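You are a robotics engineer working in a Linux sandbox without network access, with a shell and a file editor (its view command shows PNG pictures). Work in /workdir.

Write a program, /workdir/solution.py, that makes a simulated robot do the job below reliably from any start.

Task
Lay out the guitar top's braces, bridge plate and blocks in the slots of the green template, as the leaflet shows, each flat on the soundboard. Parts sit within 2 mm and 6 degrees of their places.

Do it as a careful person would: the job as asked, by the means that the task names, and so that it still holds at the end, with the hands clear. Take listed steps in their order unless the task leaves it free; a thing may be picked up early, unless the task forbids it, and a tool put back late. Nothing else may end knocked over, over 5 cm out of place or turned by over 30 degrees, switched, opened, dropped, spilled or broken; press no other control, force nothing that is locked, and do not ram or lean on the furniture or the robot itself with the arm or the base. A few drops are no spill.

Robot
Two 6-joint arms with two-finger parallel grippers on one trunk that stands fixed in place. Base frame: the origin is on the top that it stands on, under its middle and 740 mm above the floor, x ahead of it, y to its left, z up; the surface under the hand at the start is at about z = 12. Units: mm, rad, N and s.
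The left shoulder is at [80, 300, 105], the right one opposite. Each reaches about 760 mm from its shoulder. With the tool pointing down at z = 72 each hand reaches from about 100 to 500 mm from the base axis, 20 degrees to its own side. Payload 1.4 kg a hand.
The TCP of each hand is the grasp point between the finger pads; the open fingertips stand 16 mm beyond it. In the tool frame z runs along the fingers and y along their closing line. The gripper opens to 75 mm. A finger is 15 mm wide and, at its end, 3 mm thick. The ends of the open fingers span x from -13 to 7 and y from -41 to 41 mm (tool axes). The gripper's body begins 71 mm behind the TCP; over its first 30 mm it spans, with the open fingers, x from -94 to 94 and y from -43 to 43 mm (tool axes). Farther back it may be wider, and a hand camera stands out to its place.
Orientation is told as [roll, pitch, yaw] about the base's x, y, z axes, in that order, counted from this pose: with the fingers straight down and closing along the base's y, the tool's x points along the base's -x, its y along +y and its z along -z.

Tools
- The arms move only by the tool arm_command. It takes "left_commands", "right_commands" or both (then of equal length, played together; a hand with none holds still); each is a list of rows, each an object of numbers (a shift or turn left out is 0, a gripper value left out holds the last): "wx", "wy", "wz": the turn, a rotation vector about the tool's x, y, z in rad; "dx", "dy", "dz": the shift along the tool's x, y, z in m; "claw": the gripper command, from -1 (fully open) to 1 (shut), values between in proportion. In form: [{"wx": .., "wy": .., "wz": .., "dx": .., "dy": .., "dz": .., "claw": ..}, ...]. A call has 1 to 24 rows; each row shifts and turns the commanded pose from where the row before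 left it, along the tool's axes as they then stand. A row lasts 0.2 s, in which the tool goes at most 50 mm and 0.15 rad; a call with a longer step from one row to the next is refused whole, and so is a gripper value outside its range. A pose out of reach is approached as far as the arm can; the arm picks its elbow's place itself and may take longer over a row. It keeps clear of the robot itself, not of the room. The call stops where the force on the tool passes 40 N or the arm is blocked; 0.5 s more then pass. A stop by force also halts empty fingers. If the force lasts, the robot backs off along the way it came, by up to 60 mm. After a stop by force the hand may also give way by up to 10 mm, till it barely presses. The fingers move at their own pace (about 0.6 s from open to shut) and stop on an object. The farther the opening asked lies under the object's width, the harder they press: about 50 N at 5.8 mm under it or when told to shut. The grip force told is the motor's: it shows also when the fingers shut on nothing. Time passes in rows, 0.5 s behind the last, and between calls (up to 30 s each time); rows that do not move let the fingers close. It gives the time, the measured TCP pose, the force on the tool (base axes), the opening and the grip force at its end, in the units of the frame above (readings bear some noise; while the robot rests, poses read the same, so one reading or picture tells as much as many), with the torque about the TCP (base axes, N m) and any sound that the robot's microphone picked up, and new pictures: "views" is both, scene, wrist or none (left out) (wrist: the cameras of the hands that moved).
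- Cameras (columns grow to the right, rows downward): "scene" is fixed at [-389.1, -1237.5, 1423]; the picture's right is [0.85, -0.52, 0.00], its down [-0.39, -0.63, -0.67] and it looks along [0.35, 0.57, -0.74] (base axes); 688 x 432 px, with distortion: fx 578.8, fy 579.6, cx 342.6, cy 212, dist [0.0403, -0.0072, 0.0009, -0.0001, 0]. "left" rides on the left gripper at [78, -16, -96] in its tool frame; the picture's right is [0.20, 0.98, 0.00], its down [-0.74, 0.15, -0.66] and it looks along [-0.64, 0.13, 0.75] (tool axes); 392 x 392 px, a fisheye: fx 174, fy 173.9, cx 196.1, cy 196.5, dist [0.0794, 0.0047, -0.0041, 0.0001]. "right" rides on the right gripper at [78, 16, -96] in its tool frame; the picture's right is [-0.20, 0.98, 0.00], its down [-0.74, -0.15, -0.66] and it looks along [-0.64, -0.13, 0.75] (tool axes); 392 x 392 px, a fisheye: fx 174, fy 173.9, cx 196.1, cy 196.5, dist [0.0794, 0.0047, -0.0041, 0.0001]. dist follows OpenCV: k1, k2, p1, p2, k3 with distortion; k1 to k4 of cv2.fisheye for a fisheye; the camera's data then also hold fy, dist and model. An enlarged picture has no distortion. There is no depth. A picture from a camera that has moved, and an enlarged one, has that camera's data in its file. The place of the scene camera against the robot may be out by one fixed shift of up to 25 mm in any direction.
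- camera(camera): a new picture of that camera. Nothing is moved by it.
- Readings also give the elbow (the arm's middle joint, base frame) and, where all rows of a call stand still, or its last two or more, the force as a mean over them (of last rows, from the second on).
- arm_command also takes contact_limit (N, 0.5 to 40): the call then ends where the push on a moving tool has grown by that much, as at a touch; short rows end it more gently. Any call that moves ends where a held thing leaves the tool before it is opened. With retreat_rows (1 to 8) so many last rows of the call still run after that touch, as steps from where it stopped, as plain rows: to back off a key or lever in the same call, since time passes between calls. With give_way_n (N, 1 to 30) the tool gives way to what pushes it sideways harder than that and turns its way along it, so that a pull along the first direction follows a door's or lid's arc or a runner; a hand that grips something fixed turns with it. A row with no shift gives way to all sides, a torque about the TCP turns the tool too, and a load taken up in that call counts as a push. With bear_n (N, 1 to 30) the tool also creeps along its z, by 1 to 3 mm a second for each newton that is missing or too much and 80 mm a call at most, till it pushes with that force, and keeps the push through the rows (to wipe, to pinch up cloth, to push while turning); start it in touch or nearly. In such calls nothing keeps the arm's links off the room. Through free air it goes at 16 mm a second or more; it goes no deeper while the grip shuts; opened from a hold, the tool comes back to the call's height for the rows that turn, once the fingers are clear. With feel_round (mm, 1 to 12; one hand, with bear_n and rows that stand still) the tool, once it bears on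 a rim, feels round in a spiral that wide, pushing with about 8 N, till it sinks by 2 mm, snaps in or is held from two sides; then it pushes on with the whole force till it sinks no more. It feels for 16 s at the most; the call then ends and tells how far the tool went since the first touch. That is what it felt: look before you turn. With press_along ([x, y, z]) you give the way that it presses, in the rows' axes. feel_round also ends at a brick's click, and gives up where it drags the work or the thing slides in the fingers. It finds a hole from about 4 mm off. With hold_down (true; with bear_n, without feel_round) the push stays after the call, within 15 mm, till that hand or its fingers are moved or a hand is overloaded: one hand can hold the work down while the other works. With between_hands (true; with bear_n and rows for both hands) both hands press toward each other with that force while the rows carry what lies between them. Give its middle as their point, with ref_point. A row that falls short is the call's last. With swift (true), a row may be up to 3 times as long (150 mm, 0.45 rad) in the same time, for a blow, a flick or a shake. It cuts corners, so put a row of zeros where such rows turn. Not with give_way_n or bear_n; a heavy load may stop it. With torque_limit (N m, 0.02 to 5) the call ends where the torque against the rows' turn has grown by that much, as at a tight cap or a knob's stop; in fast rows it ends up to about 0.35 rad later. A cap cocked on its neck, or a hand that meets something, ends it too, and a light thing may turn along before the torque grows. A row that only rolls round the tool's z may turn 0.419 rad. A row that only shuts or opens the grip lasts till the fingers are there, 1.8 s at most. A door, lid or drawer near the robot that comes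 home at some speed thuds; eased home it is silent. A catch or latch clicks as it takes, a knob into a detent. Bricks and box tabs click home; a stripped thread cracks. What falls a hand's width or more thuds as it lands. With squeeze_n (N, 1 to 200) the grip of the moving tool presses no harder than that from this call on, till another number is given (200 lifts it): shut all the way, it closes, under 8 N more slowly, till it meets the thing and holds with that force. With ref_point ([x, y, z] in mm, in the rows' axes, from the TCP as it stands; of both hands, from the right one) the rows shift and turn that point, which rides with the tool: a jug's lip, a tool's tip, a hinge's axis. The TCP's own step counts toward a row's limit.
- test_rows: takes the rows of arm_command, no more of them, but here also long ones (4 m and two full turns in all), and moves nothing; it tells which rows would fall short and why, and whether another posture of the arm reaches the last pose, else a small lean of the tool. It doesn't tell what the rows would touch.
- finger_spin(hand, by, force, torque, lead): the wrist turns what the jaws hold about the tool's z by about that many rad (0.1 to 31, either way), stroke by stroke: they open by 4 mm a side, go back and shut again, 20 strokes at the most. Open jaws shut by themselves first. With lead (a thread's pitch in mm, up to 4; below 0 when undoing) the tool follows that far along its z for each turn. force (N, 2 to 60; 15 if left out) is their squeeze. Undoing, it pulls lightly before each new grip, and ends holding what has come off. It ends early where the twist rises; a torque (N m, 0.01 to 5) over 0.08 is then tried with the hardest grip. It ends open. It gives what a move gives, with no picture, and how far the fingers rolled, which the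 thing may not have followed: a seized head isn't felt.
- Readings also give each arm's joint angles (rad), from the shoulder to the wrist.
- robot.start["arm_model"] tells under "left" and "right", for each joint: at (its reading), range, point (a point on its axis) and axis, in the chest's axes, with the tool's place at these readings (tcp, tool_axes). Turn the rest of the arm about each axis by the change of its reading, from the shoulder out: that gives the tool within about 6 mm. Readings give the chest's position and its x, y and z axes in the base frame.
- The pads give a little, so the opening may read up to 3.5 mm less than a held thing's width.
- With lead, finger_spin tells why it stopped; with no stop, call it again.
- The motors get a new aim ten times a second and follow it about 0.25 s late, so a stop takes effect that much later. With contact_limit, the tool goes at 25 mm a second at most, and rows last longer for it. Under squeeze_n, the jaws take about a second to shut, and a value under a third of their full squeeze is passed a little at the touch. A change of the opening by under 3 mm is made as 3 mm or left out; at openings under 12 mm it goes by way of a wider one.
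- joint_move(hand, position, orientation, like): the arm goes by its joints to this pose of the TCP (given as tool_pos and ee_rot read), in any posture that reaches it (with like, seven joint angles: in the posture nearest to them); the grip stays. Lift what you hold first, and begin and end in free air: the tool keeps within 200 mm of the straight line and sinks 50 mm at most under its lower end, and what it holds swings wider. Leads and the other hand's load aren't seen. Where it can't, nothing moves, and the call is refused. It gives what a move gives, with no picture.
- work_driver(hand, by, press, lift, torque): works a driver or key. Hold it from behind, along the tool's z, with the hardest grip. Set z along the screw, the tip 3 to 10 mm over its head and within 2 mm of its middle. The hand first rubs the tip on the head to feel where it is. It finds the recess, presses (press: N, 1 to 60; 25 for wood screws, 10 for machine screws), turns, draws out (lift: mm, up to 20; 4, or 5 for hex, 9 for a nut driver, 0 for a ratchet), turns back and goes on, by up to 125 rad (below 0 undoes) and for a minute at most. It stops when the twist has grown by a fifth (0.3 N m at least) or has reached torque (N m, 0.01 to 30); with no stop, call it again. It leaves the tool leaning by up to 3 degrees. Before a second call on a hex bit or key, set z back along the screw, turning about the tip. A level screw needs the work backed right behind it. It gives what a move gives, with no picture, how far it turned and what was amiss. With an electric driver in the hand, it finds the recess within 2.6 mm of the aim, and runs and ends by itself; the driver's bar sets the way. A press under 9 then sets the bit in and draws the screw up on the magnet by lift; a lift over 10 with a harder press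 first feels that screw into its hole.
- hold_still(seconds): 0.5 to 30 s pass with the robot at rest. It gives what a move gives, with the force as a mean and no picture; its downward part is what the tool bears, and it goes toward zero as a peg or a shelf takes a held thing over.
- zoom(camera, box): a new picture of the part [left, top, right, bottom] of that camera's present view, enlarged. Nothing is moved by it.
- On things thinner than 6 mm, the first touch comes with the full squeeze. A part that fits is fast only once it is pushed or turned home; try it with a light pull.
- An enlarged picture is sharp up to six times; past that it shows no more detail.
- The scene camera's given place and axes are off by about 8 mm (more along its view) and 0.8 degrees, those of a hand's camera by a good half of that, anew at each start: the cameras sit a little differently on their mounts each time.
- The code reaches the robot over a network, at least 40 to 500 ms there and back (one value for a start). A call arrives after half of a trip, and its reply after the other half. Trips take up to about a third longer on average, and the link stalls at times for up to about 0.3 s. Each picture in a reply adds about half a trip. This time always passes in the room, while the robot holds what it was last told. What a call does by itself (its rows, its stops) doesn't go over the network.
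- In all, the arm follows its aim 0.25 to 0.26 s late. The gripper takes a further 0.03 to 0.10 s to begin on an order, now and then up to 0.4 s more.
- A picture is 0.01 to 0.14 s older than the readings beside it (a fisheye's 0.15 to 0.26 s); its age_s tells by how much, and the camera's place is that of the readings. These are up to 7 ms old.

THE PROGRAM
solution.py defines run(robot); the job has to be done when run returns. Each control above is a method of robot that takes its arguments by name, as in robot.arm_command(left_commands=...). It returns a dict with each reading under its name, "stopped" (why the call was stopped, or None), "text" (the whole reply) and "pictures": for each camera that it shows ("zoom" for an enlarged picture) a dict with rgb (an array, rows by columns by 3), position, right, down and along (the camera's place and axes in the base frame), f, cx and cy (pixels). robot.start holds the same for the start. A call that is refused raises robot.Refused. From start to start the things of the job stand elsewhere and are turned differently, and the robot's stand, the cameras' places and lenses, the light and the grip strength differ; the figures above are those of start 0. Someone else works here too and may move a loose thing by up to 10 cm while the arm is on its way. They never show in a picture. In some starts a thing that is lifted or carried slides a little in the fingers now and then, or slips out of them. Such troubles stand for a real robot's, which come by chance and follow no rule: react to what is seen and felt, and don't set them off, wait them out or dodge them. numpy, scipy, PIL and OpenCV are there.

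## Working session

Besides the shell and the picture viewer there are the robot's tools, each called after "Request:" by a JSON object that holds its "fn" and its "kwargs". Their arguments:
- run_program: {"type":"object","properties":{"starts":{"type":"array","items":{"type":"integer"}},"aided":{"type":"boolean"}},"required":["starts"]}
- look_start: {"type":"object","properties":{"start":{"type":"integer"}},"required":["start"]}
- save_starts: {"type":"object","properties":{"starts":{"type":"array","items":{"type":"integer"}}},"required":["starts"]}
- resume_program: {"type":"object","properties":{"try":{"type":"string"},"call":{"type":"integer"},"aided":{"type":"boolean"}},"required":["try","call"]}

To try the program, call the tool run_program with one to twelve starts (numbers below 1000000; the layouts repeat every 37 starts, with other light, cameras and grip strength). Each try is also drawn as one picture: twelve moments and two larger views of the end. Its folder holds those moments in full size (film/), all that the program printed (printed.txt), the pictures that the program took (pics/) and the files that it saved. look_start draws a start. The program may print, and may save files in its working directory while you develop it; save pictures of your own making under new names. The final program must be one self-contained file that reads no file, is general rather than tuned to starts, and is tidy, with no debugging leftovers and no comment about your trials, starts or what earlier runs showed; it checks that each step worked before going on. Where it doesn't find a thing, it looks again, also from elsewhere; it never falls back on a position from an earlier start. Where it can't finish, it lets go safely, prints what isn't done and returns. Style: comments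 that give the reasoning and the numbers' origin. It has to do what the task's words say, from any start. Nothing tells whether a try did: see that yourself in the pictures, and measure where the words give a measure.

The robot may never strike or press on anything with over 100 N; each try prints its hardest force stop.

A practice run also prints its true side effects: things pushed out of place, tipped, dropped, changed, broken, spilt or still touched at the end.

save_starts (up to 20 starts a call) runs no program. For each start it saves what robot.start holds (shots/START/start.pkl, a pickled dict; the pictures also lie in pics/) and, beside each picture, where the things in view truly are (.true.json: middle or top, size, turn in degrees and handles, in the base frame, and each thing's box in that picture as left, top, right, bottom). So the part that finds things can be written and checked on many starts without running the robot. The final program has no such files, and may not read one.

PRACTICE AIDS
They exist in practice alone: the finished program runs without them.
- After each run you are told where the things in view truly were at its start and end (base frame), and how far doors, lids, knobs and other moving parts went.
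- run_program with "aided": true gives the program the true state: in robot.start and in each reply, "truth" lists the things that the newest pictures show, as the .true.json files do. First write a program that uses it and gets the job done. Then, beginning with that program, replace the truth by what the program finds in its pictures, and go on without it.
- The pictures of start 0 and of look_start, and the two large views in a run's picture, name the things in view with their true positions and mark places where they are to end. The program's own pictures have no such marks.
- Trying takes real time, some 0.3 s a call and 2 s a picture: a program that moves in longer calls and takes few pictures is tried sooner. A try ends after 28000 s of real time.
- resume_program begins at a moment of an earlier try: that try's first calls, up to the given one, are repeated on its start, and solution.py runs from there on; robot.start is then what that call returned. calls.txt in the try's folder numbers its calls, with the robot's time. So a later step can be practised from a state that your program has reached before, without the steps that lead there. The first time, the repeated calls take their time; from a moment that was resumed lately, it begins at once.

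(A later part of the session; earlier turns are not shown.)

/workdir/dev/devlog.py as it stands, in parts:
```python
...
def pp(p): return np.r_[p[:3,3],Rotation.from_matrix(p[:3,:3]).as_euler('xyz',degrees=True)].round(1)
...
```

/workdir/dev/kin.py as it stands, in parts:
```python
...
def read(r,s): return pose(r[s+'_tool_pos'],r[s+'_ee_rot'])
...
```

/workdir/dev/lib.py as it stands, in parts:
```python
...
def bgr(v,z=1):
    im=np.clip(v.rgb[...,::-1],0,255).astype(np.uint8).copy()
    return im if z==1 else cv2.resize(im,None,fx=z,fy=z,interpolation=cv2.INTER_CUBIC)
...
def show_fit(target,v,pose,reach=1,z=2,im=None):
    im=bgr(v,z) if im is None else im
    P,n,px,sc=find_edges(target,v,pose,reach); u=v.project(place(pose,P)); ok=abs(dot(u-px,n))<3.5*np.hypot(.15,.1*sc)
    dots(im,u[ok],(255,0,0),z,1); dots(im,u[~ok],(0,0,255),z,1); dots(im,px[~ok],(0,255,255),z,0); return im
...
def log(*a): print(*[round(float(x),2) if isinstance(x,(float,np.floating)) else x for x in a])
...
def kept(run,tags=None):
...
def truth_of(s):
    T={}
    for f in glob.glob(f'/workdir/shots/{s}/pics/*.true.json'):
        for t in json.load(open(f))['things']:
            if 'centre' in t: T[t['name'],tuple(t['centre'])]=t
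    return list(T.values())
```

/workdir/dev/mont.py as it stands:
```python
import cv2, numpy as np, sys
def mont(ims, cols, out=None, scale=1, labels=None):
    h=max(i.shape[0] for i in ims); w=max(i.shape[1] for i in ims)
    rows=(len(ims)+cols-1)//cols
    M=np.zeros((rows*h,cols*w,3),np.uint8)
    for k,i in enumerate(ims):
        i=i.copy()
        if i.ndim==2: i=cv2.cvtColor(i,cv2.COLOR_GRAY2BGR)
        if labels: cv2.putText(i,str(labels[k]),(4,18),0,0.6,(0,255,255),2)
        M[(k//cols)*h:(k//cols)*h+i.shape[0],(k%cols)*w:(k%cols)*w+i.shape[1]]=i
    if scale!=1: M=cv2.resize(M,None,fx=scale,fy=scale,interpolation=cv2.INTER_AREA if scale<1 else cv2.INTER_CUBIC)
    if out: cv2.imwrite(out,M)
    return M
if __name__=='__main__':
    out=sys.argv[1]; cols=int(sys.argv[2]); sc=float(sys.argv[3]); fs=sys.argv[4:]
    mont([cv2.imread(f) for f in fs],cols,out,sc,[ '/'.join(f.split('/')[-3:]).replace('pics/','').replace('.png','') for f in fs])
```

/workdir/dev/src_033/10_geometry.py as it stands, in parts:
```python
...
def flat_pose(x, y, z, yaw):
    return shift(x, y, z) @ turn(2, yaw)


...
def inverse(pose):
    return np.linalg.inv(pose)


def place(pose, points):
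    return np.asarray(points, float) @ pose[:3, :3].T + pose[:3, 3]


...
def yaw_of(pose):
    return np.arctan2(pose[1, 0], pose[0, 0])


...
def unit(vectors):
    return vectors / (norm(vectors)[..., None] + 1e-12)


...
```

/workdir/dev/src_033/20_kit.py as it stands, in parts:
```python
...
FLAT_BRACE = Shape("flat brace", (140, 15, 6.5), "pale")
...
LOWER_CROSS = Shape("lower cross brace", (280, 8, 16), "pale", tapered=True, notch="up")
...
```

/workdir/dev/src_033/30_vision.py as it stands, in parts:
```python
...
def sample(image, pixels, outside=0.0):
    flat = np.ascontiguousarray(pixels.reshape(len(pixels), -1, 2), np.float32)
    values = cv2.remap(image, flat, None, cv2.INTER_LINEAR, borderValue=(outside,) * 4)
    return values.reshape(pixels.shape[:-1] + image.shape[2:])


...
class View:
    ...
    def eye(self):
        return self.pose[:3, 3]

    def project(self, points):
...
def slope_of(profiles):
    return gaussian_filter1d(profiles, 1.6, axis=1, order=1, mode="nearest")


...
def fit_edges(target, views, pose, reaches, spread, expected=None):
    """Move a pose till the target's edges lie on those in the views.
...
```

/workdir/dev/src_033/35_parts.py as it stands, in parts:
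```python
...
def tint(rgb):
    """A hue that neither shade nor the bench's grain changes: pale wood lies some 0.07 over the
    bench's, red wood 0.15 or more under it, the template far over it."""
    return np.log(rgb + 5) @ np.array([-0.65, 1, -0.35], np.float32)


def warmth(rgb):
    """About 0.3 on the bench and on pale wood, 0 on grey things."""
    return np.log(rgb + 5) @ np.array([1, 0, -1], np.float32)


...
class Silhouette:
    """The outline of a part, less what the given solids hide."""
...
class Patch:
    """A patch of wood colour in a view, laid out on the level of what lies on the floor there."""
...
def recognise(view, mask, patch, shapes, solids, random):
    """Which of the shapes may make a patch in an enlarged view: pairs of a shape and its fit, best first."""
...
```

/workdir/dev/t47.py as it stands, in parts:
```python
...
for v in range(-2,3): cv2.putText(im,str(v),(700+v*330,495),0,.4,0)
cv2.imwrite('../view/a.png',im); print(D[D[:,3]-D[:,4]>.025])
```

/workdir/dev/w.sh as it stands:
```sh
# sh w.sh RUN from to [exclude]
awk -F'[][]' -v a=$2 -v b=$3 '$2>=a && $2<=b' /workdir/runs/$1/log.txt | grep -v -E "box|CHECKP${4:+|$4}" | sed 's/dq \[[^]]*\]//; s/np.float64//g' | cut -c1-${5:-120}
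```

```bash
cd /workdir/dev && grep -E "INSPECT short f" ../runs/033_start31/log.txt | tr '\n' ';'; sh w.sh 033_start31 1677 1762 "glide|sight|settle" 170 | head -40; echo; grep -E "INSPECT bridge" ../runs/033_start27/log.txt | tr '\n' ';'; echo; grep -h INSPECT ../runs/033*/log.txt | sed -E 's/^\[[0-9]+\] INSPECT //' | awk '{v=$NF; gsub(/\]/,"",v); if (v+0>1.4) print}' | sort | tr '\n' ';' | sed 's/ brace//g'
```

```text
[773] INSPECT short finger brace 2 [0.1 0.4 1.3];[908] INSPECT short finger brace 2 [0.8 2. 6. ];[916] INSPECT short finger brace 3 [0.6 0.1 0.9];[1386] INSPECT short finger brace 2 [0.3 0.3 1.3];[1394] INSPECT short finger brace 2 [0.1 0.6 0.2];[1632] INSPECT short finger brace 2 [0.3 0.9 1.8];[1638] INSPECT short finger brace 3 [0.3 0.8 2. ];[1648] INSPECT short finger brace 2 [0.1 0.4 0.5];[2406] INSPECT short finger brace 2 [0.4 0.2 0.3];[1677] track short tone bar 0.9 97 [0.7 -0.3 0.3 0.3 0.1 -0.1] z 15.09
[1677] INSPECT short tone bar 2 [0.8 0.4 0.4]
[1677] ===== 7 short finger brace [245.1 -101.8 16.2 -2.4 -1.6 134.5]
[1678] plan direct short finger brace 0.0 right [1. 0. 22. 180. 0. 180.]
[1683] track short finger brace 1.0 33 [-1.3 -0.4 -0.1 0.1 0. -0.6] z 16.04
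[1685] track short finger brace 1.0 26 [-0.3 0. -0.3 0. 0. -0.1] z 15.77
[1690] floor at 19.46 part 15.79 [19.] rise 3.67 planned 21.1 True
[1692] shut 5.8 [2.8 -0.1 -0.8 -0. 0.4 0.5]
[1694] track short finger brace 0.8 16 [-1.5 0.4 -0.2 -0.4 -0.3 -0.5] z 48.16
[1700] track short finger brace 0.9 18 [-0.1 0. -0. 0.2 -0. -0.1] z 26.47
[1702] rim at 8.09 [2.3 0.1 8.1 -0.3 0.4 -0.1]
[1704] side [[-4.1 3. 2.9] [-3.7 3.5 8.6]] F [1. -4. 3.]
[1705] end [[-1.7 1.6 0.6] [-1. 1.7 7.8]] F [-5. 3. 9.]
[1707] home [[-1. 1.8 1.4] [-1. 1.9 1.3]] F [-3. 3. 13.]
[1707] OFF short finger brace [1. -1.9 1.3] [0.24 -4.61 13.06]
[1711] track short finger brace 0.67 16 [-1.9 0.2 -4.8 -0.1 -3.2 -0.1] z 23.59
[1719] side [[-3.3 6.7 0.8] [-2.9 6.5 6.5]] F [-1. -5. -1.]
[1720] end [[7.6 1.2 -1.4] [8. 0.9 4.2]] F [-1. 5. 1.]
[1722] home [[-1.4 4.3 -1.6] [-1.4 4.1 -1.7]] F [-0. 4. 4.]
[1722] OFF short finger brace [1.4 4.2 -1.7] [2.9 2.2 4.4]
[1731] track short finger brace 0.3 23 [-0.4 0. 0.7 0.4 -0.7 0.3] z 15.57
[1736] track short finger brace 0.24 28 [-0.5 -0.4 0.4 0.9 -0.8 -0. ] z 15.2
[1740] track short finger brace 0.26 36 [-0.8 -0.7 -0.7 2.5 1.2 -0.1] z 14.15
[1744] track short finger brace 0.26 49 [-0.4 0.1 0.8 1. -1.1 0.3] z 15.67
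[1747] track short finger brace 0.29 60 [-0.7 -0.6 -0.6 4.1 1.8 -0.3] z 14.22
[1747] explore [250. -100. 0.]
[1749] explore [720. -310. 0.]
[1751] explore [250. -160. 0.]
[1759] recognise pale [242. -113. 26.] 32 [('short finger brace', 0.58, 0.96, [24.0, 90.1, -0.2])]
[1762] recognise pale [245. -112. 26.] 36 [('short finger brace', 0.31, 1.0, [23.3, 90.0, 0.0]), ('maple spacer', 1.7, 0.72, [53.0, -3.7, -89.3])]
[1762] confirmed [('short finger brace', 0.89, array([248.8, -104.2, 24. , 90.1, -0.2, -51.7]))]
[1762] ===== 7 short finger brace [248.8 -104.2 24. 90.1 -0.2 -51.7]

[400] INSPECT bridge plate 2 [0.1 0.1 1.1];[1143] INSPECT bridge plate 2 [0.1 1. 0.8];[1252] INSPECT bridge plate 2 [0.1 1. 2.4];[1260] INSPECT bridge plate 3 [0.1 1.1 2.4];[1365] INSPECT bridge plate 2 [0.2 0.7 1.2];[1401] INSPECT bridge plate 2 [0.2 0.2 1.1];
bridge plate 2 [0.1 0.4 2.8];bridge plate 2 [0.1 1. 2.4];bridge plate 2 [0.3 0.3 2.3];bridge plate 2 [2.9 0.6 4.3];bridge plate 2 [3. 0.3 4.8];bridge plate 2 [4.3 0.8 4.9];bridge plate 3 [0.1 1.1 2.4];bridge plate 3 [0.4 0.4 2.6];bridge plate 3 [2.3 0.2 4.9];bridge plate 3 [3. 0.3 4.9];bridge plate 3 [3. 0.8 4.5];bridge plate 3 [4.1 0.7 4.8];end block 2 [0.2 0.5 1.5];end block 2 [0.4 0.8 1.9];flat 2 [1.4 0.6 4.3];flat 3 [1.4 0.6 4.3];long tone bar 2 [0.9 0.1 1.5];long tone bar 2 [1. 0.2 1.5];lower cross 2 [1.8 0.3 6.4];lower cross 3 [1.9 0.3 6.4];short finger 2 [0.1 0.7 1.5];short finger 2 [0.3 0.9 1.8];
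```

```bash
cd /workdir/dev && sh w.sh 033_start31 395 562 "glide|sight|settle|track|SETB" 150 | head -60; grep -h " OFF " ../runs/033*/log.txt | grep -v -E "flat|plate" | sed -E 's/.*OFF [a-z ]+\[([^]]*)\].*/\1/' | awk '$3<0.7{x=$1<0?-$1:$1;y=$2<0?-$2:$2; if(x>2.5||y>1.6||$3<-2.5) printf "%s; ",$0; n++} END{print n}'
```

```text
[396] rim at 3.75 [2.1 3.1 3.7 0.3 -0.2 0.2]
[398] side [[-3.5 1. -0.5] [-2.3 2.6 15.4]] F [-3. -5. 1.]
[399] end [[0.5 -1.4 -2.3] [2.1 -2. 16.7]] F [-6. -2. 4.]
[400] home [[1. -0.7 2. ] [1. -0.6 2.6]] F [1. 2. 9.]
[401] OFF bridge plate [0.2 -0. 3.6] [-0.8 -1.9 8.5]
[411] INSPECT bridge plate 2 [2.3 0.1 5. ]
[417] INSPECT bridge plate 3 [2.3 0.2 4.9]
[417] ===== 1 bridge plate [356. -90.9 18.3 1.6 1.8 -0.7]
[418] plan direct bridge plate 0.0 right [1. 0. 18. 180. 0. 180.]
[432] floor at 18.66 part 17.49 [19.] rise 1.16 planned 18.46 True
[434] shut 0.0 [2.6 -1.4 -1.9 0.2 0.5 -0.1]
[443] INSPECT bridge plate 2 [2.9 0.6 4.3]
[448] INSPECT bridge plate 3 [3. 0.8 4.5]
[448] ===== 1 bridge plate [355.4 -90.6 17.8 1.2 1.8 -1.2]
[449] plan direct bridge plate 0.08 right [-11.8 0. 19.3 180. -4. 180. ]
[462] floor at 19.05 part 17.97 [19.] rise 1.08 planned 19.64 True
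[468] shut 0.0 [2.3 0.9 -1.4 -0.4 0.2 0.3]
[477] INSPECT bridge plate 2 [3. 0.3 4.8]
[483] INSPECT bridge plate 3 [3. 0.3 4.9]
[483] ===== 1 bridge plate [355.3 -90.8 18. 0.5 1.9 -0.8]
[484] plan direct bridge plate 0.1 right [16.6 0. 18. 180. 0. 180. ]
[497] floor at 18.44 part 16.32 [19.] rise 2.11 planned 17.87 True
[501] shut 0.0 [2.2 2.9 -0.2 -0.8 0.3 0.2]
[510] INSPECT bridge plate 2 [4.3 0.8 4.9]
[515] INSPECT bridge plate 3 [4.1 0.7 4.8]
[515] ===== 1 bridge plate [354.1 -91.5 17.8 1.4 2.1 -0.9]
[516] plan direct bridge plate 0.02 right [3.8 0. 18.2 180. -4. 180. ]
[530] floor at 18.02 part 17.06 [19.] rise 0.96 planned 18.67 True
[532] shut 32.6 [-1.7 0.3 -1.5 0.1 -0.3 0.2]
[543] rim at 2.98 [2.4 2. 3. -0.1 -0.1 -0.1]
[545] side [[-3.8 0.8 -2.8] [-2.6 2.8 13.2]] F [-2. -4. 3.]
[546] end [[-0.2 0.3 -4.5] [1.4 0.1 13.9]] F [-6. -3. 2.]
[547] home [[0.3 0.4 1.2] [0.3 -0.2 1.2]] F [3. 3. 8.]
[548] OFF bridge plate [-0.1 0.3 2.5] [-3.1 -3.2 7.6]
[557] INSPECT bridge plate 2 [0.3 0.3 2.3]
[562] INSPECT bridge plate 3 [0.3 0.1 1.4]
[562] ===== 2 lower cross brace [439.7 184. -6.4 -31.5 -0.6 -1.4]
2.9 -0.2 -0.1; -1.5 -1.9 -0.8; 1.4 4.2 -1.7; -4.9 -1.9 0.5; 0.4 -0.8 -3. ; 108
```

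```bash
cd /workdir/dev && grep -h -E "plan (relay|direct) flat|floor at|shut|===== 0" ../runs/033_start27/log.txt | head -26 | cut -c1-150; for s in 23 26 28 29 30 34 35 36; do echo "-- $s"; awk '/===== 1/{exit} /plan (relay|direct) flat|floor at|shut|===== 0|SETB/' ../runs/033_start$s/log.txt | awk '/plan direct/{exit} {print}' | cut -c1-95 | head -10; done
```

```text
[133] ===== 0 flat brace [229.7 -75.4 0.9 -26.4 -0.7 6.6]
[134] plan relay flat brace inf 5.34 left False 4.29 0.0 15.0 [180. 0. 0. 0. 0. 38.4]
[152] floor at 1.18 part 1.87 [0. 8.] rise 1.18 planned -1.88 False
[154] shut 0.0 [-1.1 -0.4 -1.4 0.1 -0.4 0.3]
[164] ===== 0 flat brace [232.7 -88. 3.8 -26.5 0.2 6.6]
[165] plan relay flat brace inf 3.35 left True 0.23 -0.17 15.0 [180. 20. 0. 0. 0. -130.7]
[177] floor at 10.58 part 2.8 [0. 8.] rise 2.58 planned -4.87 False
[187] ===== 0 flat brace [232.8 -87.9 3.5 -26.3 0.3 6.7]
[188] plan relay flat brace inf 3.72 left True 0.9 0.35 15.0 [190. 40. 0. 0. 0. 66.]
[207] floor at 1.43 part 1.05 [0. 8.] rise 1.43 planned -6.65 False
[212] shut 0.0 [1.6 -0.4 -1.3 0.1 0.3 -0.3]
[222] ===== 0 flat brace [233.3 -89.7 2.9 -26.2 -0.4 7.9]
[223] plan relay flat brace inf 5.66 right False 4.42 0.0 15.0 [400. 20. 0. 0. 0. 155.2]
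[242] floor at 1.04 part 2.82 [0. 8.] rise 1.04 planned -0.79 False
[248] shut 0.0 [1.6 -2. -0.5 0.4 0. -0.5]
[256] ===== 0 flat brace [233.3 -98.2 2.5 -25.8 -1.4 5. ]
[257] plan relay flat brace inf 4.05 right True 1.42 0.26 15.0 [320. 50. 0. 0. 0. 153.5]
[276] floor at 0.4 part 0.99 [0. 8.] rise 0.4 planned -6.3 False
[281] shut 0.0 [1.1 -0.4 -0.3 0. 0. -0.3]
[289] ===== 0 flat brace [233.5 -101.4 3. -25.7 -1. 2.6]
[290] plan relay flat brace inf 3.87 left True 0.9 0.35 15.0 [380. 50. 0. 0. 0. -29.9]
[308] floor at 1.18 part 2.25 [0. 8.] rise 1.18 planned -5.03 False
[311] shut 0.0 [-1.5 0.7 -0.2 -0.1 -0.1 -0.3]
[340] floor at 2.9 part 8.68 [0. 8.] rise 2.22 planned 8.57 True
[344] shut 32.8 [0.2 2.1 -1. -0.3 -0.1 0.1]
[372] floor at 0.77 part 1.18 [0.] rise -0.41 planned 3.13 True
-- 23
[149] ===== 0 flat brace [285.5 -52.8 1.4 2.7 -0.2 -175.8]
[150] plan relay flat brace inf 3.34 left True 0.0 0.0 15.0 [170. 70. 0. 0. 0. -78.7]
[168] floor at 2.59 part 0.4 [0. 8.] rise 2.19 planned -0.51 True
[172] shut 13.8 [-2.2 -1. -0.1 0.1 -0.3 0.4]
[187] ===== 0 flat brace [168.9 67.3 1.5 0. 0. -78.6]
-- 26
[115] ===== 0 flat brace [254. 120.6 -0.9 -1.8 1.2 178.2]
[116] plan relay flat brace inf 4.24 right True 0.0 0.0 15.0 [90. -480. 0. 0. 0. 154.]
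[135] floor at 0.83 part -1.49 [0. 8.] rise 2.32 planned -2.12 True
[137] shut 13.9 [1.3 -0.9 0.3 -0.3 0.5 -0.2]
[150] ===== 0 flat brace [91.5 -479.4 1.3 0. 0. 154.1]
-- 28
[160] ===== 0 flat brace [272.6 101.7 5.8 -9.6 -2.2 -171.6]
[161] plan relay flat brace inf 3.22 left True 0.0 0.0 15.0 [180. 140. 0. 0. 0. -157.1]
[177] floor at 3.0 part 4.8 [0. 8.] rise 3.0 planned 1.87 False
[184] shut 14.1 [2.8 0.5 -0. -0.2 0.1 0.1]
[196] ===== 0 flat brace [176.9 138. 1.9 0. 0. -157.2]
-- 29
[118] ===== 0 flat brace [242.4 73.1 4. -39.3 0.2 -175.8]
[119] plan relay flat brace inf 6.37 right False 4.31 -0.09 15.0 [50. -500. 0. 0. 0. -152.1]
[139] floor at 1.45 part 5.18 [0. 8.] rise 1.45 planned -1.49 False
[144] shut 0.0 [2. 1.3 -0.8 -0.5 0.4 0.3]
[144] SETBACK the fingers missed the flat brace
[154] ===== 0 flat brace [243.2 67.2 1. 3.8 -0.4 7.1]
[155] plan relay flat brace inf 3.23 left True 0.13 0.0 15.0 [180. 120. 0. 0. 0. -150.3]
[172] floor at 1.15 part 0.9 [0. 8.] rise 1.15 planned -0.55 False
[174] shut 13.9 [0.1 0.6 -0.6 -0.3 -0.2 0.2]
[188] ===== 0 flat brace [179.5 120.2 0.1 0. 0. -150.2]
-- 30
[125] ===== 0 flat brace [281.6 102.7 4.2 0.6 1.4 164.8]
[126] plan relay flat brace inf 4.27 right True 0.0 0.0 15.0 [130. -140. 0. 0. 0. 121.9]
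[139] floor at 7.07 part 3.09 [0. 8.] rise -4.02 planned 2.71 True
[139] SETBACK something lies under the fingers beside the flat brace
[149] ===== 0 flat brace [281.5 102.5 4.5 2.8 1.8 165.4]
[150] plan relay flat brace inf 4.49 left True 0.13 0.0 15.0 [220. 150. 0. 0. 0. 18.2]
[168] floor at 0.53 part 8.03 [0. 8.] rise 0.53 planned 6.92 False
[174] shut 14.0 [0.9 0.6 0. -0.2 0.1 -0.1]
[185] ===== 0 flat brace [220.1 149. 2.8 0. 0. 18.3]
-- 34
[275] ===== 0 flat brace [207.9 93.4 5.5 -0.8 -3.7 1.8]
[276] plan relay flat brace inf 4.41 right True 0.0 0.0 15.0 [200. -610. 0. 0. 0. 114.9]
[296] floor at 1.14 part 6.06 [0. 8.] rise 1.14 planned 5.55 False
[301] shut 14.1 [0.3 1. -0.4 -0.4 0.3 0. ]
[313] ===== 0 flat brace [198. -611.1 3.4 0. 0. 114.8]
-- 35
[125] ===== 0 flat brace [312.6 480.2 -0.8 1.1 -0.5 172.7]
[126] plan relay flat brace inf 3.39 left True 0.0 0.0 15.0 [120. 500. 0. 0. 0. -67.2]
[146] floor at 0.52 part -0.29 [0. 8.] rise 0.8 planned -0.58 True
[153] shut 14.0 [0.7 -1.7 -0.5 0.3 0.1 -0.1]
[167] ===== 0 flat brace [120. 500.3 0.5 0. 0. -66.9]
-- 36
[141] ===== 0 flat brace [284.8 -102.1 8.6 -0.9 -0.3 -4. ]
[142] plan relay flat brace inf 3.15 right True 0.0 0.0 15.0 [240. -40. 0. 0. 0. 8.5]
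[160] floor at 1.37 part 8.45 [0. 8.] rise 0.92 planned 8.04 True
[162] shut 13.9 [0.6 -1.3 0.2 0.4 0.2 -0.1]
[175] ===== 0 flat brace [239.7 -40.2 0.7 0. 0. 8.2]
```

```bash
cd /workdir/dev && grep -E "track flat|recognise pale.*flat" ../runs/033_start27/log.txt | head -20 | cut -c1-200; rm -f ../view/a.png; python - <<'E'
from lib import *
print([t for t in truth_of(27) if 'flat' in t['name']])
K=[k for k in kept('033_start27',lambda t,n:t in('track','recognise') and 134<n<300)]
ims=[bgr(k[2]) for k in K][:12]
for im,k in zip(ims,K): cv2.putText(im,str(k[1]),(5,20),0,.6,(255,0,0),2)
mont(ims,4,'../view/a.png')
E
```

```text
[63] recognise pale [217. -79. 7.] 139 [('flat brace', 1.19, 0.81, [0.9, -26.4, -0.7]), ('flat brace', 1.26, 0.84, [1.1, -26.2, -1.9]), ('short tone bar', 2.31, 0.56, [4.0, 0.5, -0.7])]
[141] track flat brace 0.8 39 [0.7 -5.4 -0.3 0.1 -0.4 0.5] z 3.02
[143] track flat brace 0.98 48 [-0.1 0.1 -1.3 0.5 -1.1 -0.6] z 1.83
[164] recognise pale [219. -90. 7.] 142 [('flat brace', 1.21, 0.81, [3.8, -26.5, 0.2]), ('flat brace', 1.27, 0.84, [4.1, -26.1, -2.2])]
[173] track flat brace 0.77 47 [2.8 1.4 -0.6 0.4 -1.1 -0.2] z 2.67
[175] track flat brace 0.79 55 [0.4 -0.3 0.1 -0.6 0.8 -0.1] z 2.85
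[187] recognise pale [218. -90. 7.] 142 [('flat brace', 1.2, 0.83, [3.5, -26.3, 0.3]), ('flat brace', 1.27, 0.83, [3.4, 26.6, -1.1])]
[196] track flat brace 0.64 44 [2.4 0.8 -1.9 -0.5 0.4 -1. ] z 1.46
[198] track flat brace 0.76 53 [-1.5 -0. -0.7 -0. 0.1 -0. ] z 0.88
[222] recognise pale [219. -92. 7.] 141 [('flat brace', 1.16, 0.83, [2.9, -26.2, -0.4]), ('flat brace', 1.24, 0.83, [2.7, 26.5, -0.5])]
[231] track flat brace 0.8 43 [-0. -0.7 0.4 0.2 1.8 0.1] z 3.56
[233] track flat brace 0.9 46 [-0. 0.4 -0.2 -0. -0.1 -0.1] z 3.2
[256] recognise pale [221. -100. 7.] 140 [('flat brace', 1.14, 0.85, [2.5, -25.8, -1.4]), ('flat brace', 1.15, 0.87, [2.4, -25.9, -1.0])]
[265] track flat brace 0.74 52 [-0.2 0.1 -2.1 0.7 0.1 1.7] z 0.58
[267] track flat brace 0.7 40 [-0.2 -0.7 -0.5 -0. 0.1 -0.3] z 0.44
[289] recognise pale [221. -102. 7.] 140 [('flat brace', 1.09, 0.86, [3.0, -25.7, -1.0]), ('flat brace', 1.19, 0.83, [2.9, -26.1, 1.0])]
[297] track flat brace 0.67 47 [-0.3 -0.9 -1. 0.2 1.5 0.7] z 2.53
[299] track flat brace 0.91 58 [1. -0.1 -1. 0.5 -1.6 -0.2] z 1.68
[321] recognise pale [223. -106. 7.] 141 [('flat brace', 1.09, 0.86, [2.2, -25.9, -0.3]), ('flat brace', 1.65, 0.73, [2.4, 4.0, -2.2])]
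[1182] recognise pale [226. -107. 7.] 141 [('flat brace', 1.52, 0.77, [3.3, -1.3, 0.8]), ('flat brace', 1.54, 0.76, [9.7, 177.7, 0.7]), ('flat brace', 1.54, 0.76, [3.3, 0.4, -0.6])]
[{'name': 'flat brace', 'centre': [242.0, -76.0, 3.0], 'size': [140.0, 15.0, 6.0], 'yaw': 8.0, 'tilt': 0, 'foot_top_z': [0.0, 7.0]}]
```

View /workdir/view/a.png

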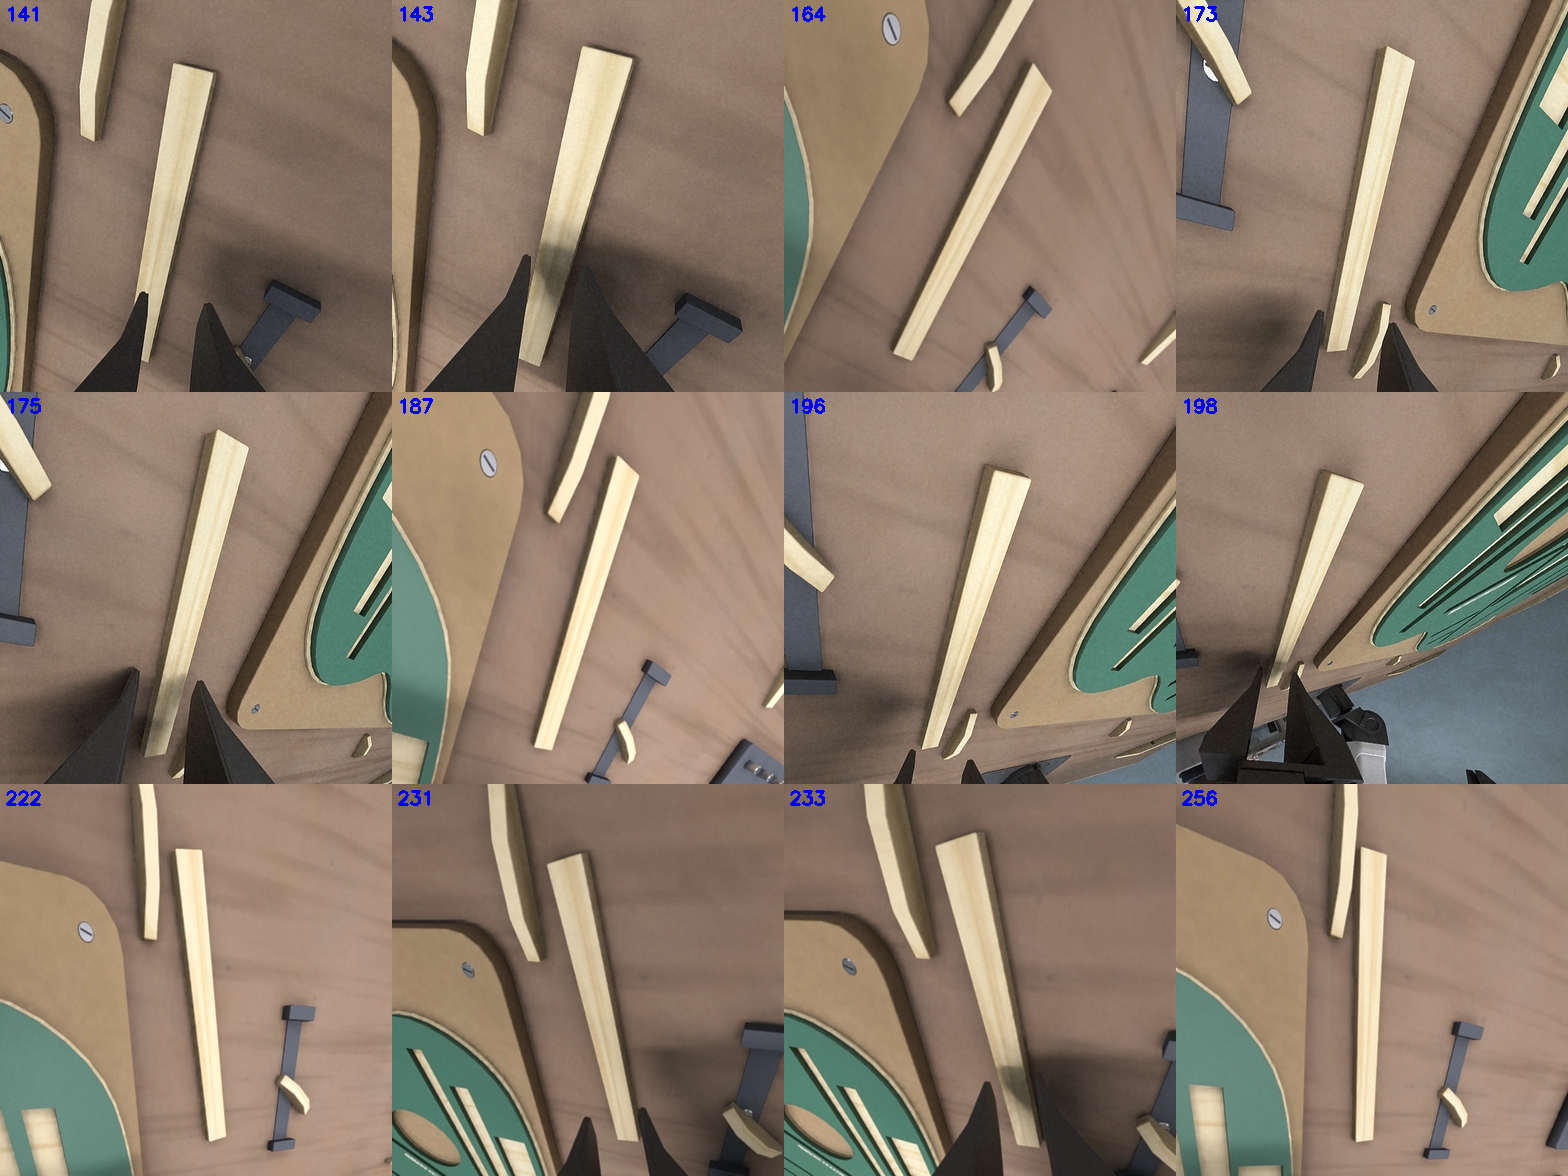

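```bash
cd /workdir/dev && sed -n 125,215p ../src/30_vision.py; grep -n -A42 "^class Shape" ../src/20_kit.py; cat > t48.py <<'E'
from lib import *
ims=[]
for run,n in(('033_start27',164),('033_start27',222)):
    _,_,v,pts,wood,found,mask,floor,sol=kept(run,lambda t,m:t=='recognise' and m==n)[0]
    o=Silhouette(FLAT_BRACE,sol); p=found[0][1]
    mid=place(p,FLAT_BRACE.middle); mid=v.eye+(mid-v.eye)*(v.eye[2]-3)/(v.eye[2]-mid[2])
    f=fit_edges(o,[v],flat_pose(*mid[:2],0,yaw_of(p)),(4,2,1.2,.8,.5),(5,5,4,.01,.01,.05))
    print(f.share,f.error,pp(f.pose))
    for q in(p,f.pose):
        im=show_fit(o,v,q,.5,3); c=(v.project(place(q,FLAT_BRACE.corners))*3); x0=int(c[:,0].mean()-260); ims.append(im[100:1150,max(x0,0):max(x0,0)+520] if n==164 else im[100:1150,x0+140:x0+380])
cv2.imwrite('../view/a.png',np.hstack(ims))
E
rm -f ../view/a.png; python t48.py
```

```text
    def clear_pixels(self, margin):
        """A mask of the pixels that show neither the gripper nor the rim of the lens."""
        coarse = np.stack(np.meshgrid(*(np.arange(1.5, n, 4) for n in self.size)), -1)
        clear = self.framed(coarse, 0) & ~hidden(self.eye, self.eye + 400 * self.rays(coarse), self.gripper, margin)
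        return cv2.resize(clear.astype(np.float32), self.size) > 0.8


class Fit:
    """A fitted pose with its information and mean error, the visible edge points and which of them agree."""

    def __init__(self, pose, points=np.zeros((0, 3)), agree=np.zeros(0, bool), information=None, error=np.inf):
        self.pose, self.points, self.agree, self.information, self.error = pose, points, agree, information, error
        self.count = agree.sum()
        self.share = self.count / max(len(agree), 1)


def slope_of(profiles):
    return gaussian_filter1d(profiles, 1.6, axis=1, order=1, mode="nearest")


def find_edges(target, view, pose, reach):
    """Search across each of the target's visible edge points, up to `reach` mm, for its edge.

    Gives the points, the edges' normals and places in the picture (nan if not found), and the
    pixels per mm.
    """
    points, ways, outward = target.edges(view, pose)
    there = place(pose, points)
    pixels = view.project(there)
    normals = unit((view.project(place(pose, points + 0.3 * ways)) - pixels)[:, ::-1] * [1, -1])
    normals *= np.sign(dot(view.project(place(pose, points + 0.3 * outward)) - pixels, normals))[:, None]
    scale = norm(edge_gradient(view, pose, points, normals))
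    if len(points) == 0:
        return points, normals, pixels, scale
    limit = np.clip(reach * scale, 1.5, 40)[:, None]
    steps = np.arange(-np.ceil(limit.max()) - 3, np.ceil(limit.max()) + 3.1, 0.5)
    lines = pixels[:, None] + normals[:, None] * steps[:, None]
    profiles = np.mean([sample(view.rgb, lines + normals[:, None, ::-1] * [aside, -aside]) for aside in (-1.3, 0, 1.3)], 0)
    smooth = gaussian_filter1d(profiles, 1.2, axis=1, mode="nearest")
    slope, plausible = target.judge(profiles, np.roll(smooth, 4, 1), np.roll(smooth, -4, 1))
    peaks = (slope >= np.roll(slope, 1, 1)) & (slope > np.roll(slope, -1, 1)) & (abs(steps) <= limit)
    merit = peaks * plausible * np.sqrt(abs(slope)) / (1 + 2 * (steps / limit) ** 2)
    best, rows = np.clip(merit.argmax(1), 1, len(steps) - 2), np.arange(len(points))
    before, at, after = slope[rows, best - 1], slope[rows, best], slope[rows, best + 1]
    offset = steps[best] + 0.25 * (before - after) / np.minimum(before - 2 * at + after, -1e-6)
    offset[merit.max(1) == 0] = np.nan
    return points, normals, pixels + normals * offset[:, None], scale


def edge_gradient(view, pose, points, normals):
    """Pixels along the normals for each mm that the points move along their own frame's axes."""
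    pixels = view.project(place(pose, points + 0.05 * np.vstack([np.zeros(3), np.eye(3)])[:, None]))
    return dot(pixels[1:] - pixels[0], normals).T / 0.05


def fit_edges(target, views, pose, reaches, spread, expected=None):
    """Move a pose till the target's edges lie on those in the views.

    `reaches` are the search widths of the rounds; `spread` is how far (mm and rad, in its own
    axes) the pose may well lie from the expected one, or the covariance of that. Blur makes bright
    things look larger, so each view has a common offset of its edges as a further unknown.
    """
    expected = pose if expected is None else expected
    covariance = spread if np.ndim(spread) == 2 else np.diag(np.square(spread))
    stiffness = block_diag(inverse(covariance), np.eye(len(views)) / 0.3 ** 2)
    swell = np.zeros(len(views))
    for reach in reaches:
        found = [find_edges(target, view, pose, reach) for view in views]
        scale = np.concatenate([entry[3] for entry in found])
        if len(scale) < 8:
            return Fit(pose)
        # An edge is good to 0.15 px and 0.1 mm. Neighbouring points err alike, so ten count as one.
        noise = np.hypot(0.15, 0.1 * scale)
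        tolerance = np.maximum(3 * noise, reach * scale / 3)
        for _ in range(3):
            rows, errors = [], []
            for k, (view, (points, normals, pixels, _)) in enumerate(zip(views, found)):
                gradient = edge_gradient(view, pose, points, normals)
                rows.append(np.c_[gradient, np.cross(points, gradient), np.eye(len(views))[[k] * len(points)]])
                errors.append(dot(view.project(place(pose, points)) - pixels, normals) + swell[k])
            rows, errors = np.vstack(rows), np.nan_to_num(np.concatenate(errors), nan=1e4)
            weights = 1 / (1 + (errors / tolerance) ** 2) ** 2 / (10 * noise ** 2)
            normal = rows.T @ (rows * weights[:, None]) + stiffness
            strain = np.r_[to_twist(inverse(expected) @ pose), swell]
            step = -np.linalg.solve(normal, rows.T @ (weights * errors) + stiffness @ strain)
            pose, swell = pose @ from_twist(step), swell + step[6:]
    return Fit(pose, np.vstack([entry[0] for entry in found]), abs(errors) < 3.5 * noise,
               inverse(inverse(normal)[:6, :6]), np.minimum(abs(errors) / noise, 5).mean())


class Fingers:
50:class Shape:
51-    """A wooden part, taken as convex. A tapered one's top slopes down toward both ends."""
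52-
53-    def __init__(self, name, size, wood, tapered=False, notch=None, footprint=None, play=(0.6, 0.4)):
54-        self.name, self.wood, self.notch = name, wood, notch
55-        self.size = np.array(size, float)
56-        self.length, self.width, self.height = self.size
57-        self.taper = min(0.3 * self.length, 55.0) if tapered else 0.0  # the length of a slope
58-        self.play = np.array(play)  # room in its slot at each end and each side
59-        self.thin = self.height < 8  # little of it stands out of the slot
60-        self.tall = self.height > LOW_THINGS
61-        self.reversible = notch is None and footprint is None
62-        # Its square corners, by end and side: one of these leads the way into its slot.
63-        self.leads = list(itertools.product((1, -1), (-1, 1) if footprint is None else (-1,)))
64-        if footprint is None:
65-            footprint = np.array([(1, 1), (-1, 1), (-1, -1), (1, -1)]) * self.size[:2] / 2
66-        self.footprint = np.array(footprint, float)
67-        levels = [(0, 0), (0, TOE_HEIGHT), (self.taper, self.height)] if tapered else [(0, 0), (0, self.height)]
68-        self.corners = np.array([(x - np.sign(x) * inset, y, z) for inset, z in levels for x, y in self.footprint])
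69-        self.middle = np.array([0, 0, self.height / 2])
70-        spine = np.linspace(-self.length / 2, self.length / 2, int(self.length / 20) + 2)[1:-1]
71-        self.outline = np.vstack([self.corners, np.outer(spine, (1, 0, 0))])  # for clearance checks
72-        faces = [*turn(0, np.radians([0, 90, 180, 270])), *turn(1, np.radians([] if tapered else [90, 270]))]
73-        stances = (Stance(self, turn(2, yaw) @ face) for face in faces for yaw in (0, np.pi / 2))
74-        self.stances = [stance for stance in stances if max(stance.width, stance.height) < 68]  # the gripper opens to 75
75-        hull = ConvexHull(self.corners)
76-        self.planes = np.unique(hull.equations.round(6), axis=0)
77-        # Points along all edges, each with the edge's direction and the normals of its two faces.
78-        on_plane = np.abs(self.corners @ self.planes[:, :3].T + self.planes[:, 3]) < 1e-2
79-        samples = []
80-        for i, j in itertools.combinations(range(len(self.corners)), 2):
81-            faces = self.planes[on_plane[i] & on_plane[j], :3]
82-            if len(faces) == 2:
83-                span = self.corners[j] - self.corners[i]
84-                count = int(np.clip(np.sqrt(4 * norm(span)), 2, norm(span) / 1.2))
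85-                for along in np.linspace(1.2, norm(span) - 1.2, count):
86-                    samples.append([self.corners[i] + unit(span) * along, unit(span), *faces])
87-        self.edge_points, self.edge_ways, self.faces_a, self.faces_b = np.transpose(samples, (1, 0, 2))
88-
89-    def stances_at(self, pose):
90-        """The stances on the face that is most nearly down in a pose."""
91-        nearest = max(self.stances, key=lambda stance: stance.up @ pose[2, :3])
92-        return [stance for stance in self.stances if stance.up @ nearest.up == 1]
0.6285714285714286 1.9833029667736075 [232.6 -88.    2.9   0.    0.    6.5]
0.6428571428571429 1.9883499943435716 [233.4 -89.7   1.9  -0.    0.    8.2]
```

View /workdir/view/a.png

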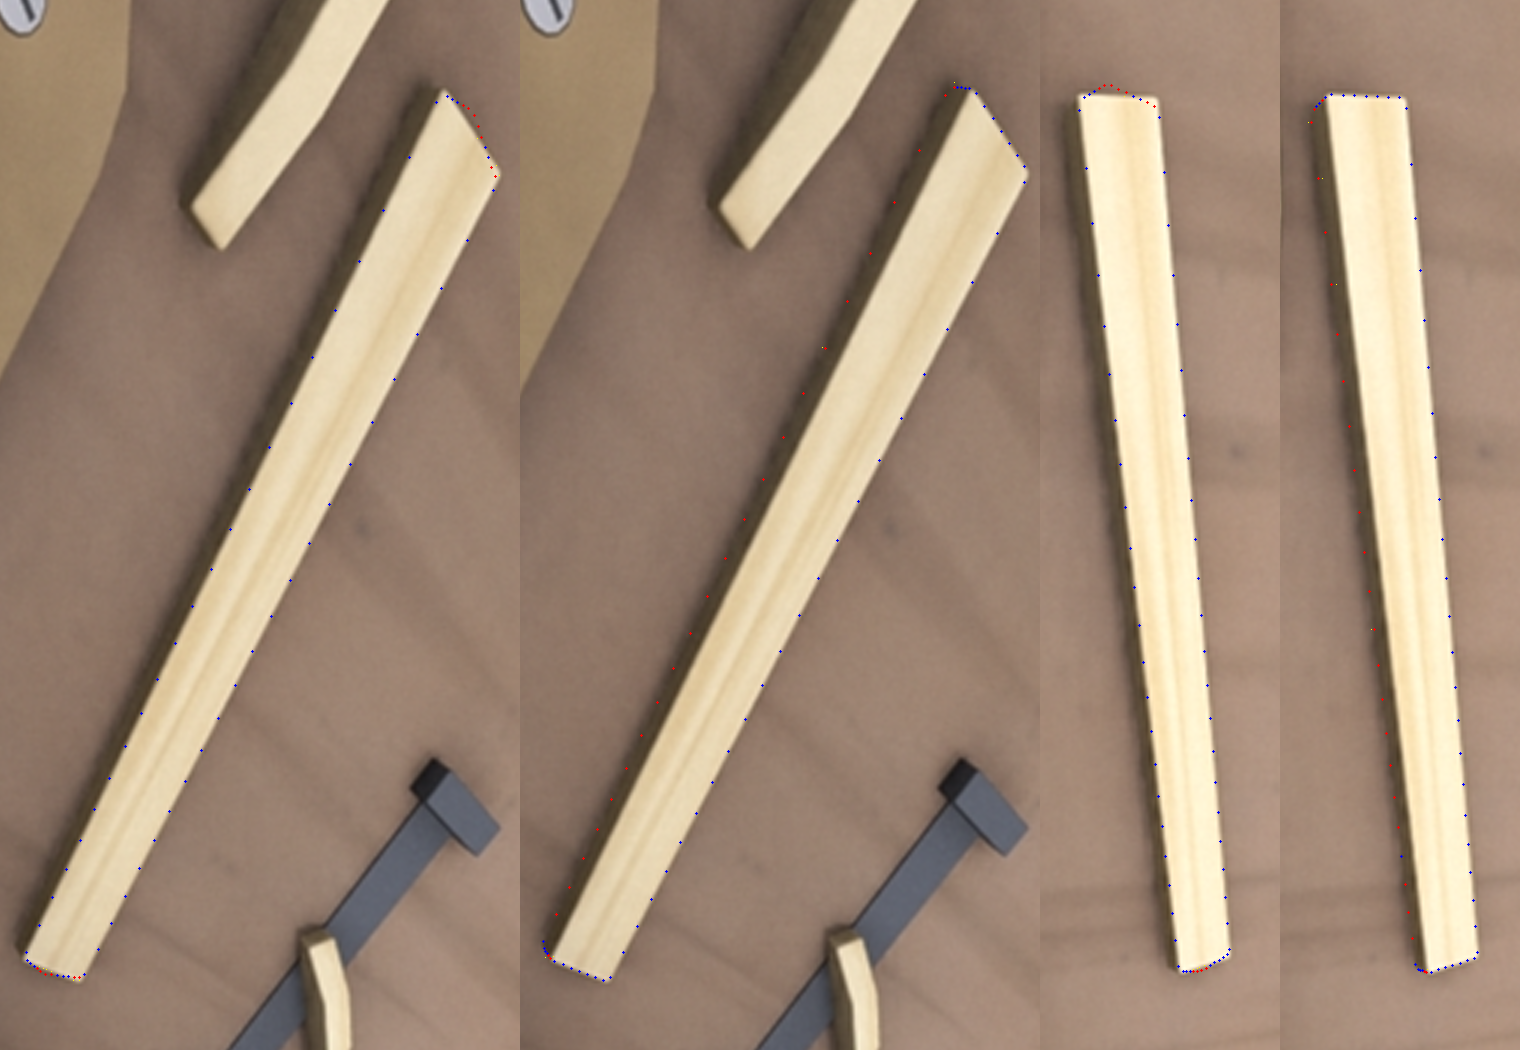

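```bash
cd /workdir/dev && sed -n 92,108p ../src/20_kit.py; cat > t49.py <<'E'
from lib import *
np.set_printoptions(linewidth=250)
for run,n in(('033_start27',164),):
    _,_,v,pts,wood,found,mask,floor,sol=kept(run,lambda t,m:t=='recognise' and m==n)[0]
    o=Silhouette(FLAT_BRACE,sol); p=found[0][1]
    mid=place(p,FLAT_BRACE.middle); mid=v.eye+(mid-v.eye)*(v.eye[2]-3)/(v.eye[2]-mid[2])
    f=fit_edges(o,[v],flat_pose(*mid[:2],0,yaw_of(p)),(4,2,1.2,.8,.5),(5,5,4,.01,.01,.05))
    side=np.sign(place(inverse(f.pose),v.eye)[1])
    for x0 in(-50,0,50):
        P=np.array([(x0+d,side*7.5,0) for d in(-.7,0,.7)]); a=v.project(place(f.pose,P)); t=unit(a[2]-a[0]); nn=t[::-1]*[1,-1]; nn*=np.sign(nn@(v.project(place(f.pose,P+(0,side,0)))[0]-a[0]))
        st=np.arange(-9,8.); pr=sample(v.rgb,a[:,None]+nn*st[:,None]).mean(0)
        print('G   ',pr[:,1].round().astype(int)); print('tint',(100*tint(pr)).round().astype(int)); print('warm',(100*warmth(pr)).round().astype(int))
E
python t49.py
```

```text
        return [stance for stance in self.stances if stance.up @ nearest.up == 1]

    def right_way_up(self, pose):
        """Parts without a taper are the same upside down."""
        return pose @ shift(z=self.height) @ turn(1, np.pi) if pose[2, 2] < 0 and not self.taper else pose

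    def rim(self, eyes):
        """For eyes in the part's frame: which edge points are on its outline, and the way out of that."""
        sight = eyes[..., None, :] - self.edge_points
        outward = unit(np.cross(self.edge_ways, sight))
        outward *= np.sign(dot(outward, self.faces_a + self.faces_b))[..., None]
        return dot(sight, self.faces_a) * dot(sight, self.faces_b) < 0, outward

    def contour(self, eye):
        """Points of its outline as an eye sees it, each with the way along and the way out."""
        use, outward = self.rim(eye)
        # The outline runs along the rounding of an edge, a little inside the sharp corner.
G    [216 201 147  87  72  69  66  64  63  66  73  79  86  92  97  99 101]
tint [ 1  0 -1 -1  0  0 -1 -1 -4 -5 -6 -7 -7 -7 -7 -7 -8]
warm [22 23 28 42 45 42 41 40 36 33 31 30 30 30 30 31 30]
G    [201 202 189 135  78  66  66  64  63  67  73  82  90  97 103 105 107]
tint [ 1  1  0  0 -1 -1 -2 -2 -4 -6 -7 -8 -7 -7 -8 -8 -8]
warm [34 33 31 36 49 49 44 42 39 34 32 31 31 30 30 31 31]
G    [202 200 197 175 112  69  64  61  60  66  70  76  83  89  93  94  95]
tint [ 1  1  1  0  0 -1 -1 -2 -4 -6 -7 -7 -7 -6 -6 -7 -7]
warm [28 29 29 29 38 51 48 46 42 36 32 31 31 31 32 33 33]
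```

```bash
cd /workdir/dev && cat > t50.py <<'E'
from lib import *
cases=[]
for d in sorted(glob.glob('/workdir/runs/033*')):
    run=d.split('/')[-1]
    for k in kept(run,lambda t,n:t=='track' and n%3==0): 
        if k[5].share>.5: cases.append(('t',k[2],k[3],k[5].pose,k[6]))
    for k in kept(run,lambda t,n:t=='recognise' and n<160):
        if k[5]: cases.append(('r',k[2],k[5][0][0],k[5][0][1],k[8]))
print(len(cases))
old=Silhouette.judge
def variant(K,L):
    def judge(self,profiles,inner,outer):
        _,pl=old(self,profiles,inner,outer)
        lum=profiles.mean(-1)
        slope=np.hypot(slope_of(lum if not L else 150*np.log(lum+5) if L==1 else lum**2/300),K*slope_of(tint(profiles)))
        return slope,pl
    return judge
for name,j in [('old',old)]+[((K,L),variant(K,L)) for K,L in((450,0),(800,0),(1400,0),(800,2))]:
    Silhouette.judge=j; R=[]
    for kind,v,sh,p,sol in cases:
        f=fit_edges(Silhouette(sh,sol),[v],p,(1,.6),(1,1,1,.02,.02,.02)); R.append((kind=='t',sh.wood=='red',f.share,min(f.error,5)))
    R=np.array(R)
    print(name,*[f"| {'rt'[t]}{'pr'[w]} sh {np.percentile(R[(R[:,0]==t)&(R[:,1]==w),2],[5,15,50])} e {R[(R[:,0]==t)&(R[:,1]==w),3].mean():.3f}" for t in(0,1) for w in(0,1)])
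E
time python t50.py
```

```text
564
old | rp sh [0.76 0.83 0.98] e 0.667 | rr sh [0.34 0.37 0.99] e 1.072 | tp sh [0.76 0.85 0.95] e 0.671 | tr sh [0.83 0.96 0.99] e 0.515
(450, 0) | rp sh [0.78 0.88 0.98] e 0.626 | rr sh [0.36 0.45 0.99] e 1.132 | tp sh [0.77 0.87 0.96] e 0.669 | tr sh [0.9  0.96 1.  ] e 0.614
(800, 0) | rp sh [0.81 0.89 0.98] e 0.675 | rr sh [0.37 0.45 1.  ] e 1.153 | tp sh [0.75 0.86 0.96] e 0.717 | tr sh [0.9  0.96 1.  ] e 0.661
(1400, 0) | rp sh [0.83 0.89 0.98] e 0.777 | rr sh [0.37 0.45 1.  ] e 1.175 | tp sh [0.77 0.85 0.96] e 0.821 | tr sh [0.9  0.96 1.  ] e 0.694
(800, 2) | rp sh [0.81 0.89 0.97] e 0.763 | rr sh [0.37 0.45 1.  ] e 1.172 | tp sh [0.72 0.84 0.95] e 0.841 | tr sh [0.9  0.96 1.  ] e 0.689
real	0m16.712s
user	0m15.642s
sys	0m1.128s
```

```bash
cd /workdir/dev && python - <<'E'
s=open('t50.py').read()
a=s.index('def variant'); b=s.index('    Silhouette.judge=j')
s=s[:a]+'''def variant(K,L,M):
    def judge(self,profiles,inner,outer):
        sl,pl=old(self,profiles,inner,outer)
        if self.shape.wood=='red': return sl,pl
        if M: sl=slope_of(profiles.mean(-1))
        return np.hypot(sl,(M+K*np.maximum(L-profiles[...,1],0))*slope_of(tint(profiles))),pl
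    return judge
flat=[(run,k) for run in ('033_start27','033_start29','033_start30','033_start31') for k in kept(run,lambda t,n:t=='recognise' and n<230) if k[5] and k[5][0][0] in(FLAT_BRACE,LOWER_CROSS)]
def log(*a): pass
for name,j in [('old',old)]+[(a,variant(*a)) for a in((10,150,0),(20,120,0),(8,150,400),(15,120,400))]:
    Silhouette.judge=j; out=[]
    for run,(_,n,v,pts,wood,found,mask,floor,sol) in flat:
        P=Patch.__new__(Patch); P.points,P.wood,P.floor=pts,wood,floor
        r=recognise(v,mask.astype(np.float32),P,[found[0][0]],sol,np.random.default_rng(0))
        out.append(f'{run[-2:]}/{n}{found[0][0].name[0]}:{pp(r[0][1].pose)[3]:.0f},{r[0][1].share:.2f}' if r else '-')
    print(*out)
'''+s[b:]
open('t50.py','w').write(s)
E
time python t50.py; python - <<'E'
from lib import *
for s in (27,29,30,31): print([(t['tilt'],t['foot_top_z']) for t in truth_of(s) if 'flat' in t['name']])
E
```

```text
564
[(0, [0.0, 7.0])]
[(39, [0.0, 14.0])]
[(4, [0.0, 16.0])]
[(0, [8.0, 15.0])]Traceback (most recent call last):
  File "/workdir/dev/t50.py", line 24, in <module>
    r=recognise(v,mask.astype(np.float32),P,[found[0][0]],sol,np.random.default_rng(0))
  File "/workdir/src/35_parts.py", line 147, in recognise
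    log('recognise', patch.wood, patch.middle.round(), round(norm(b - a)), [(s.name, round(float(f.error), 2), round(float(f.share), 2), pp(f.pose)[2:5].tolist()) for s, f in found[:3]])  #DEV
                                 ^^^^^^^^^^^^
AttributeError: 'Patch' object has no attribute 'middle'

real	0m4.485s
user	0m3.517s
sys	0m1.009s
```

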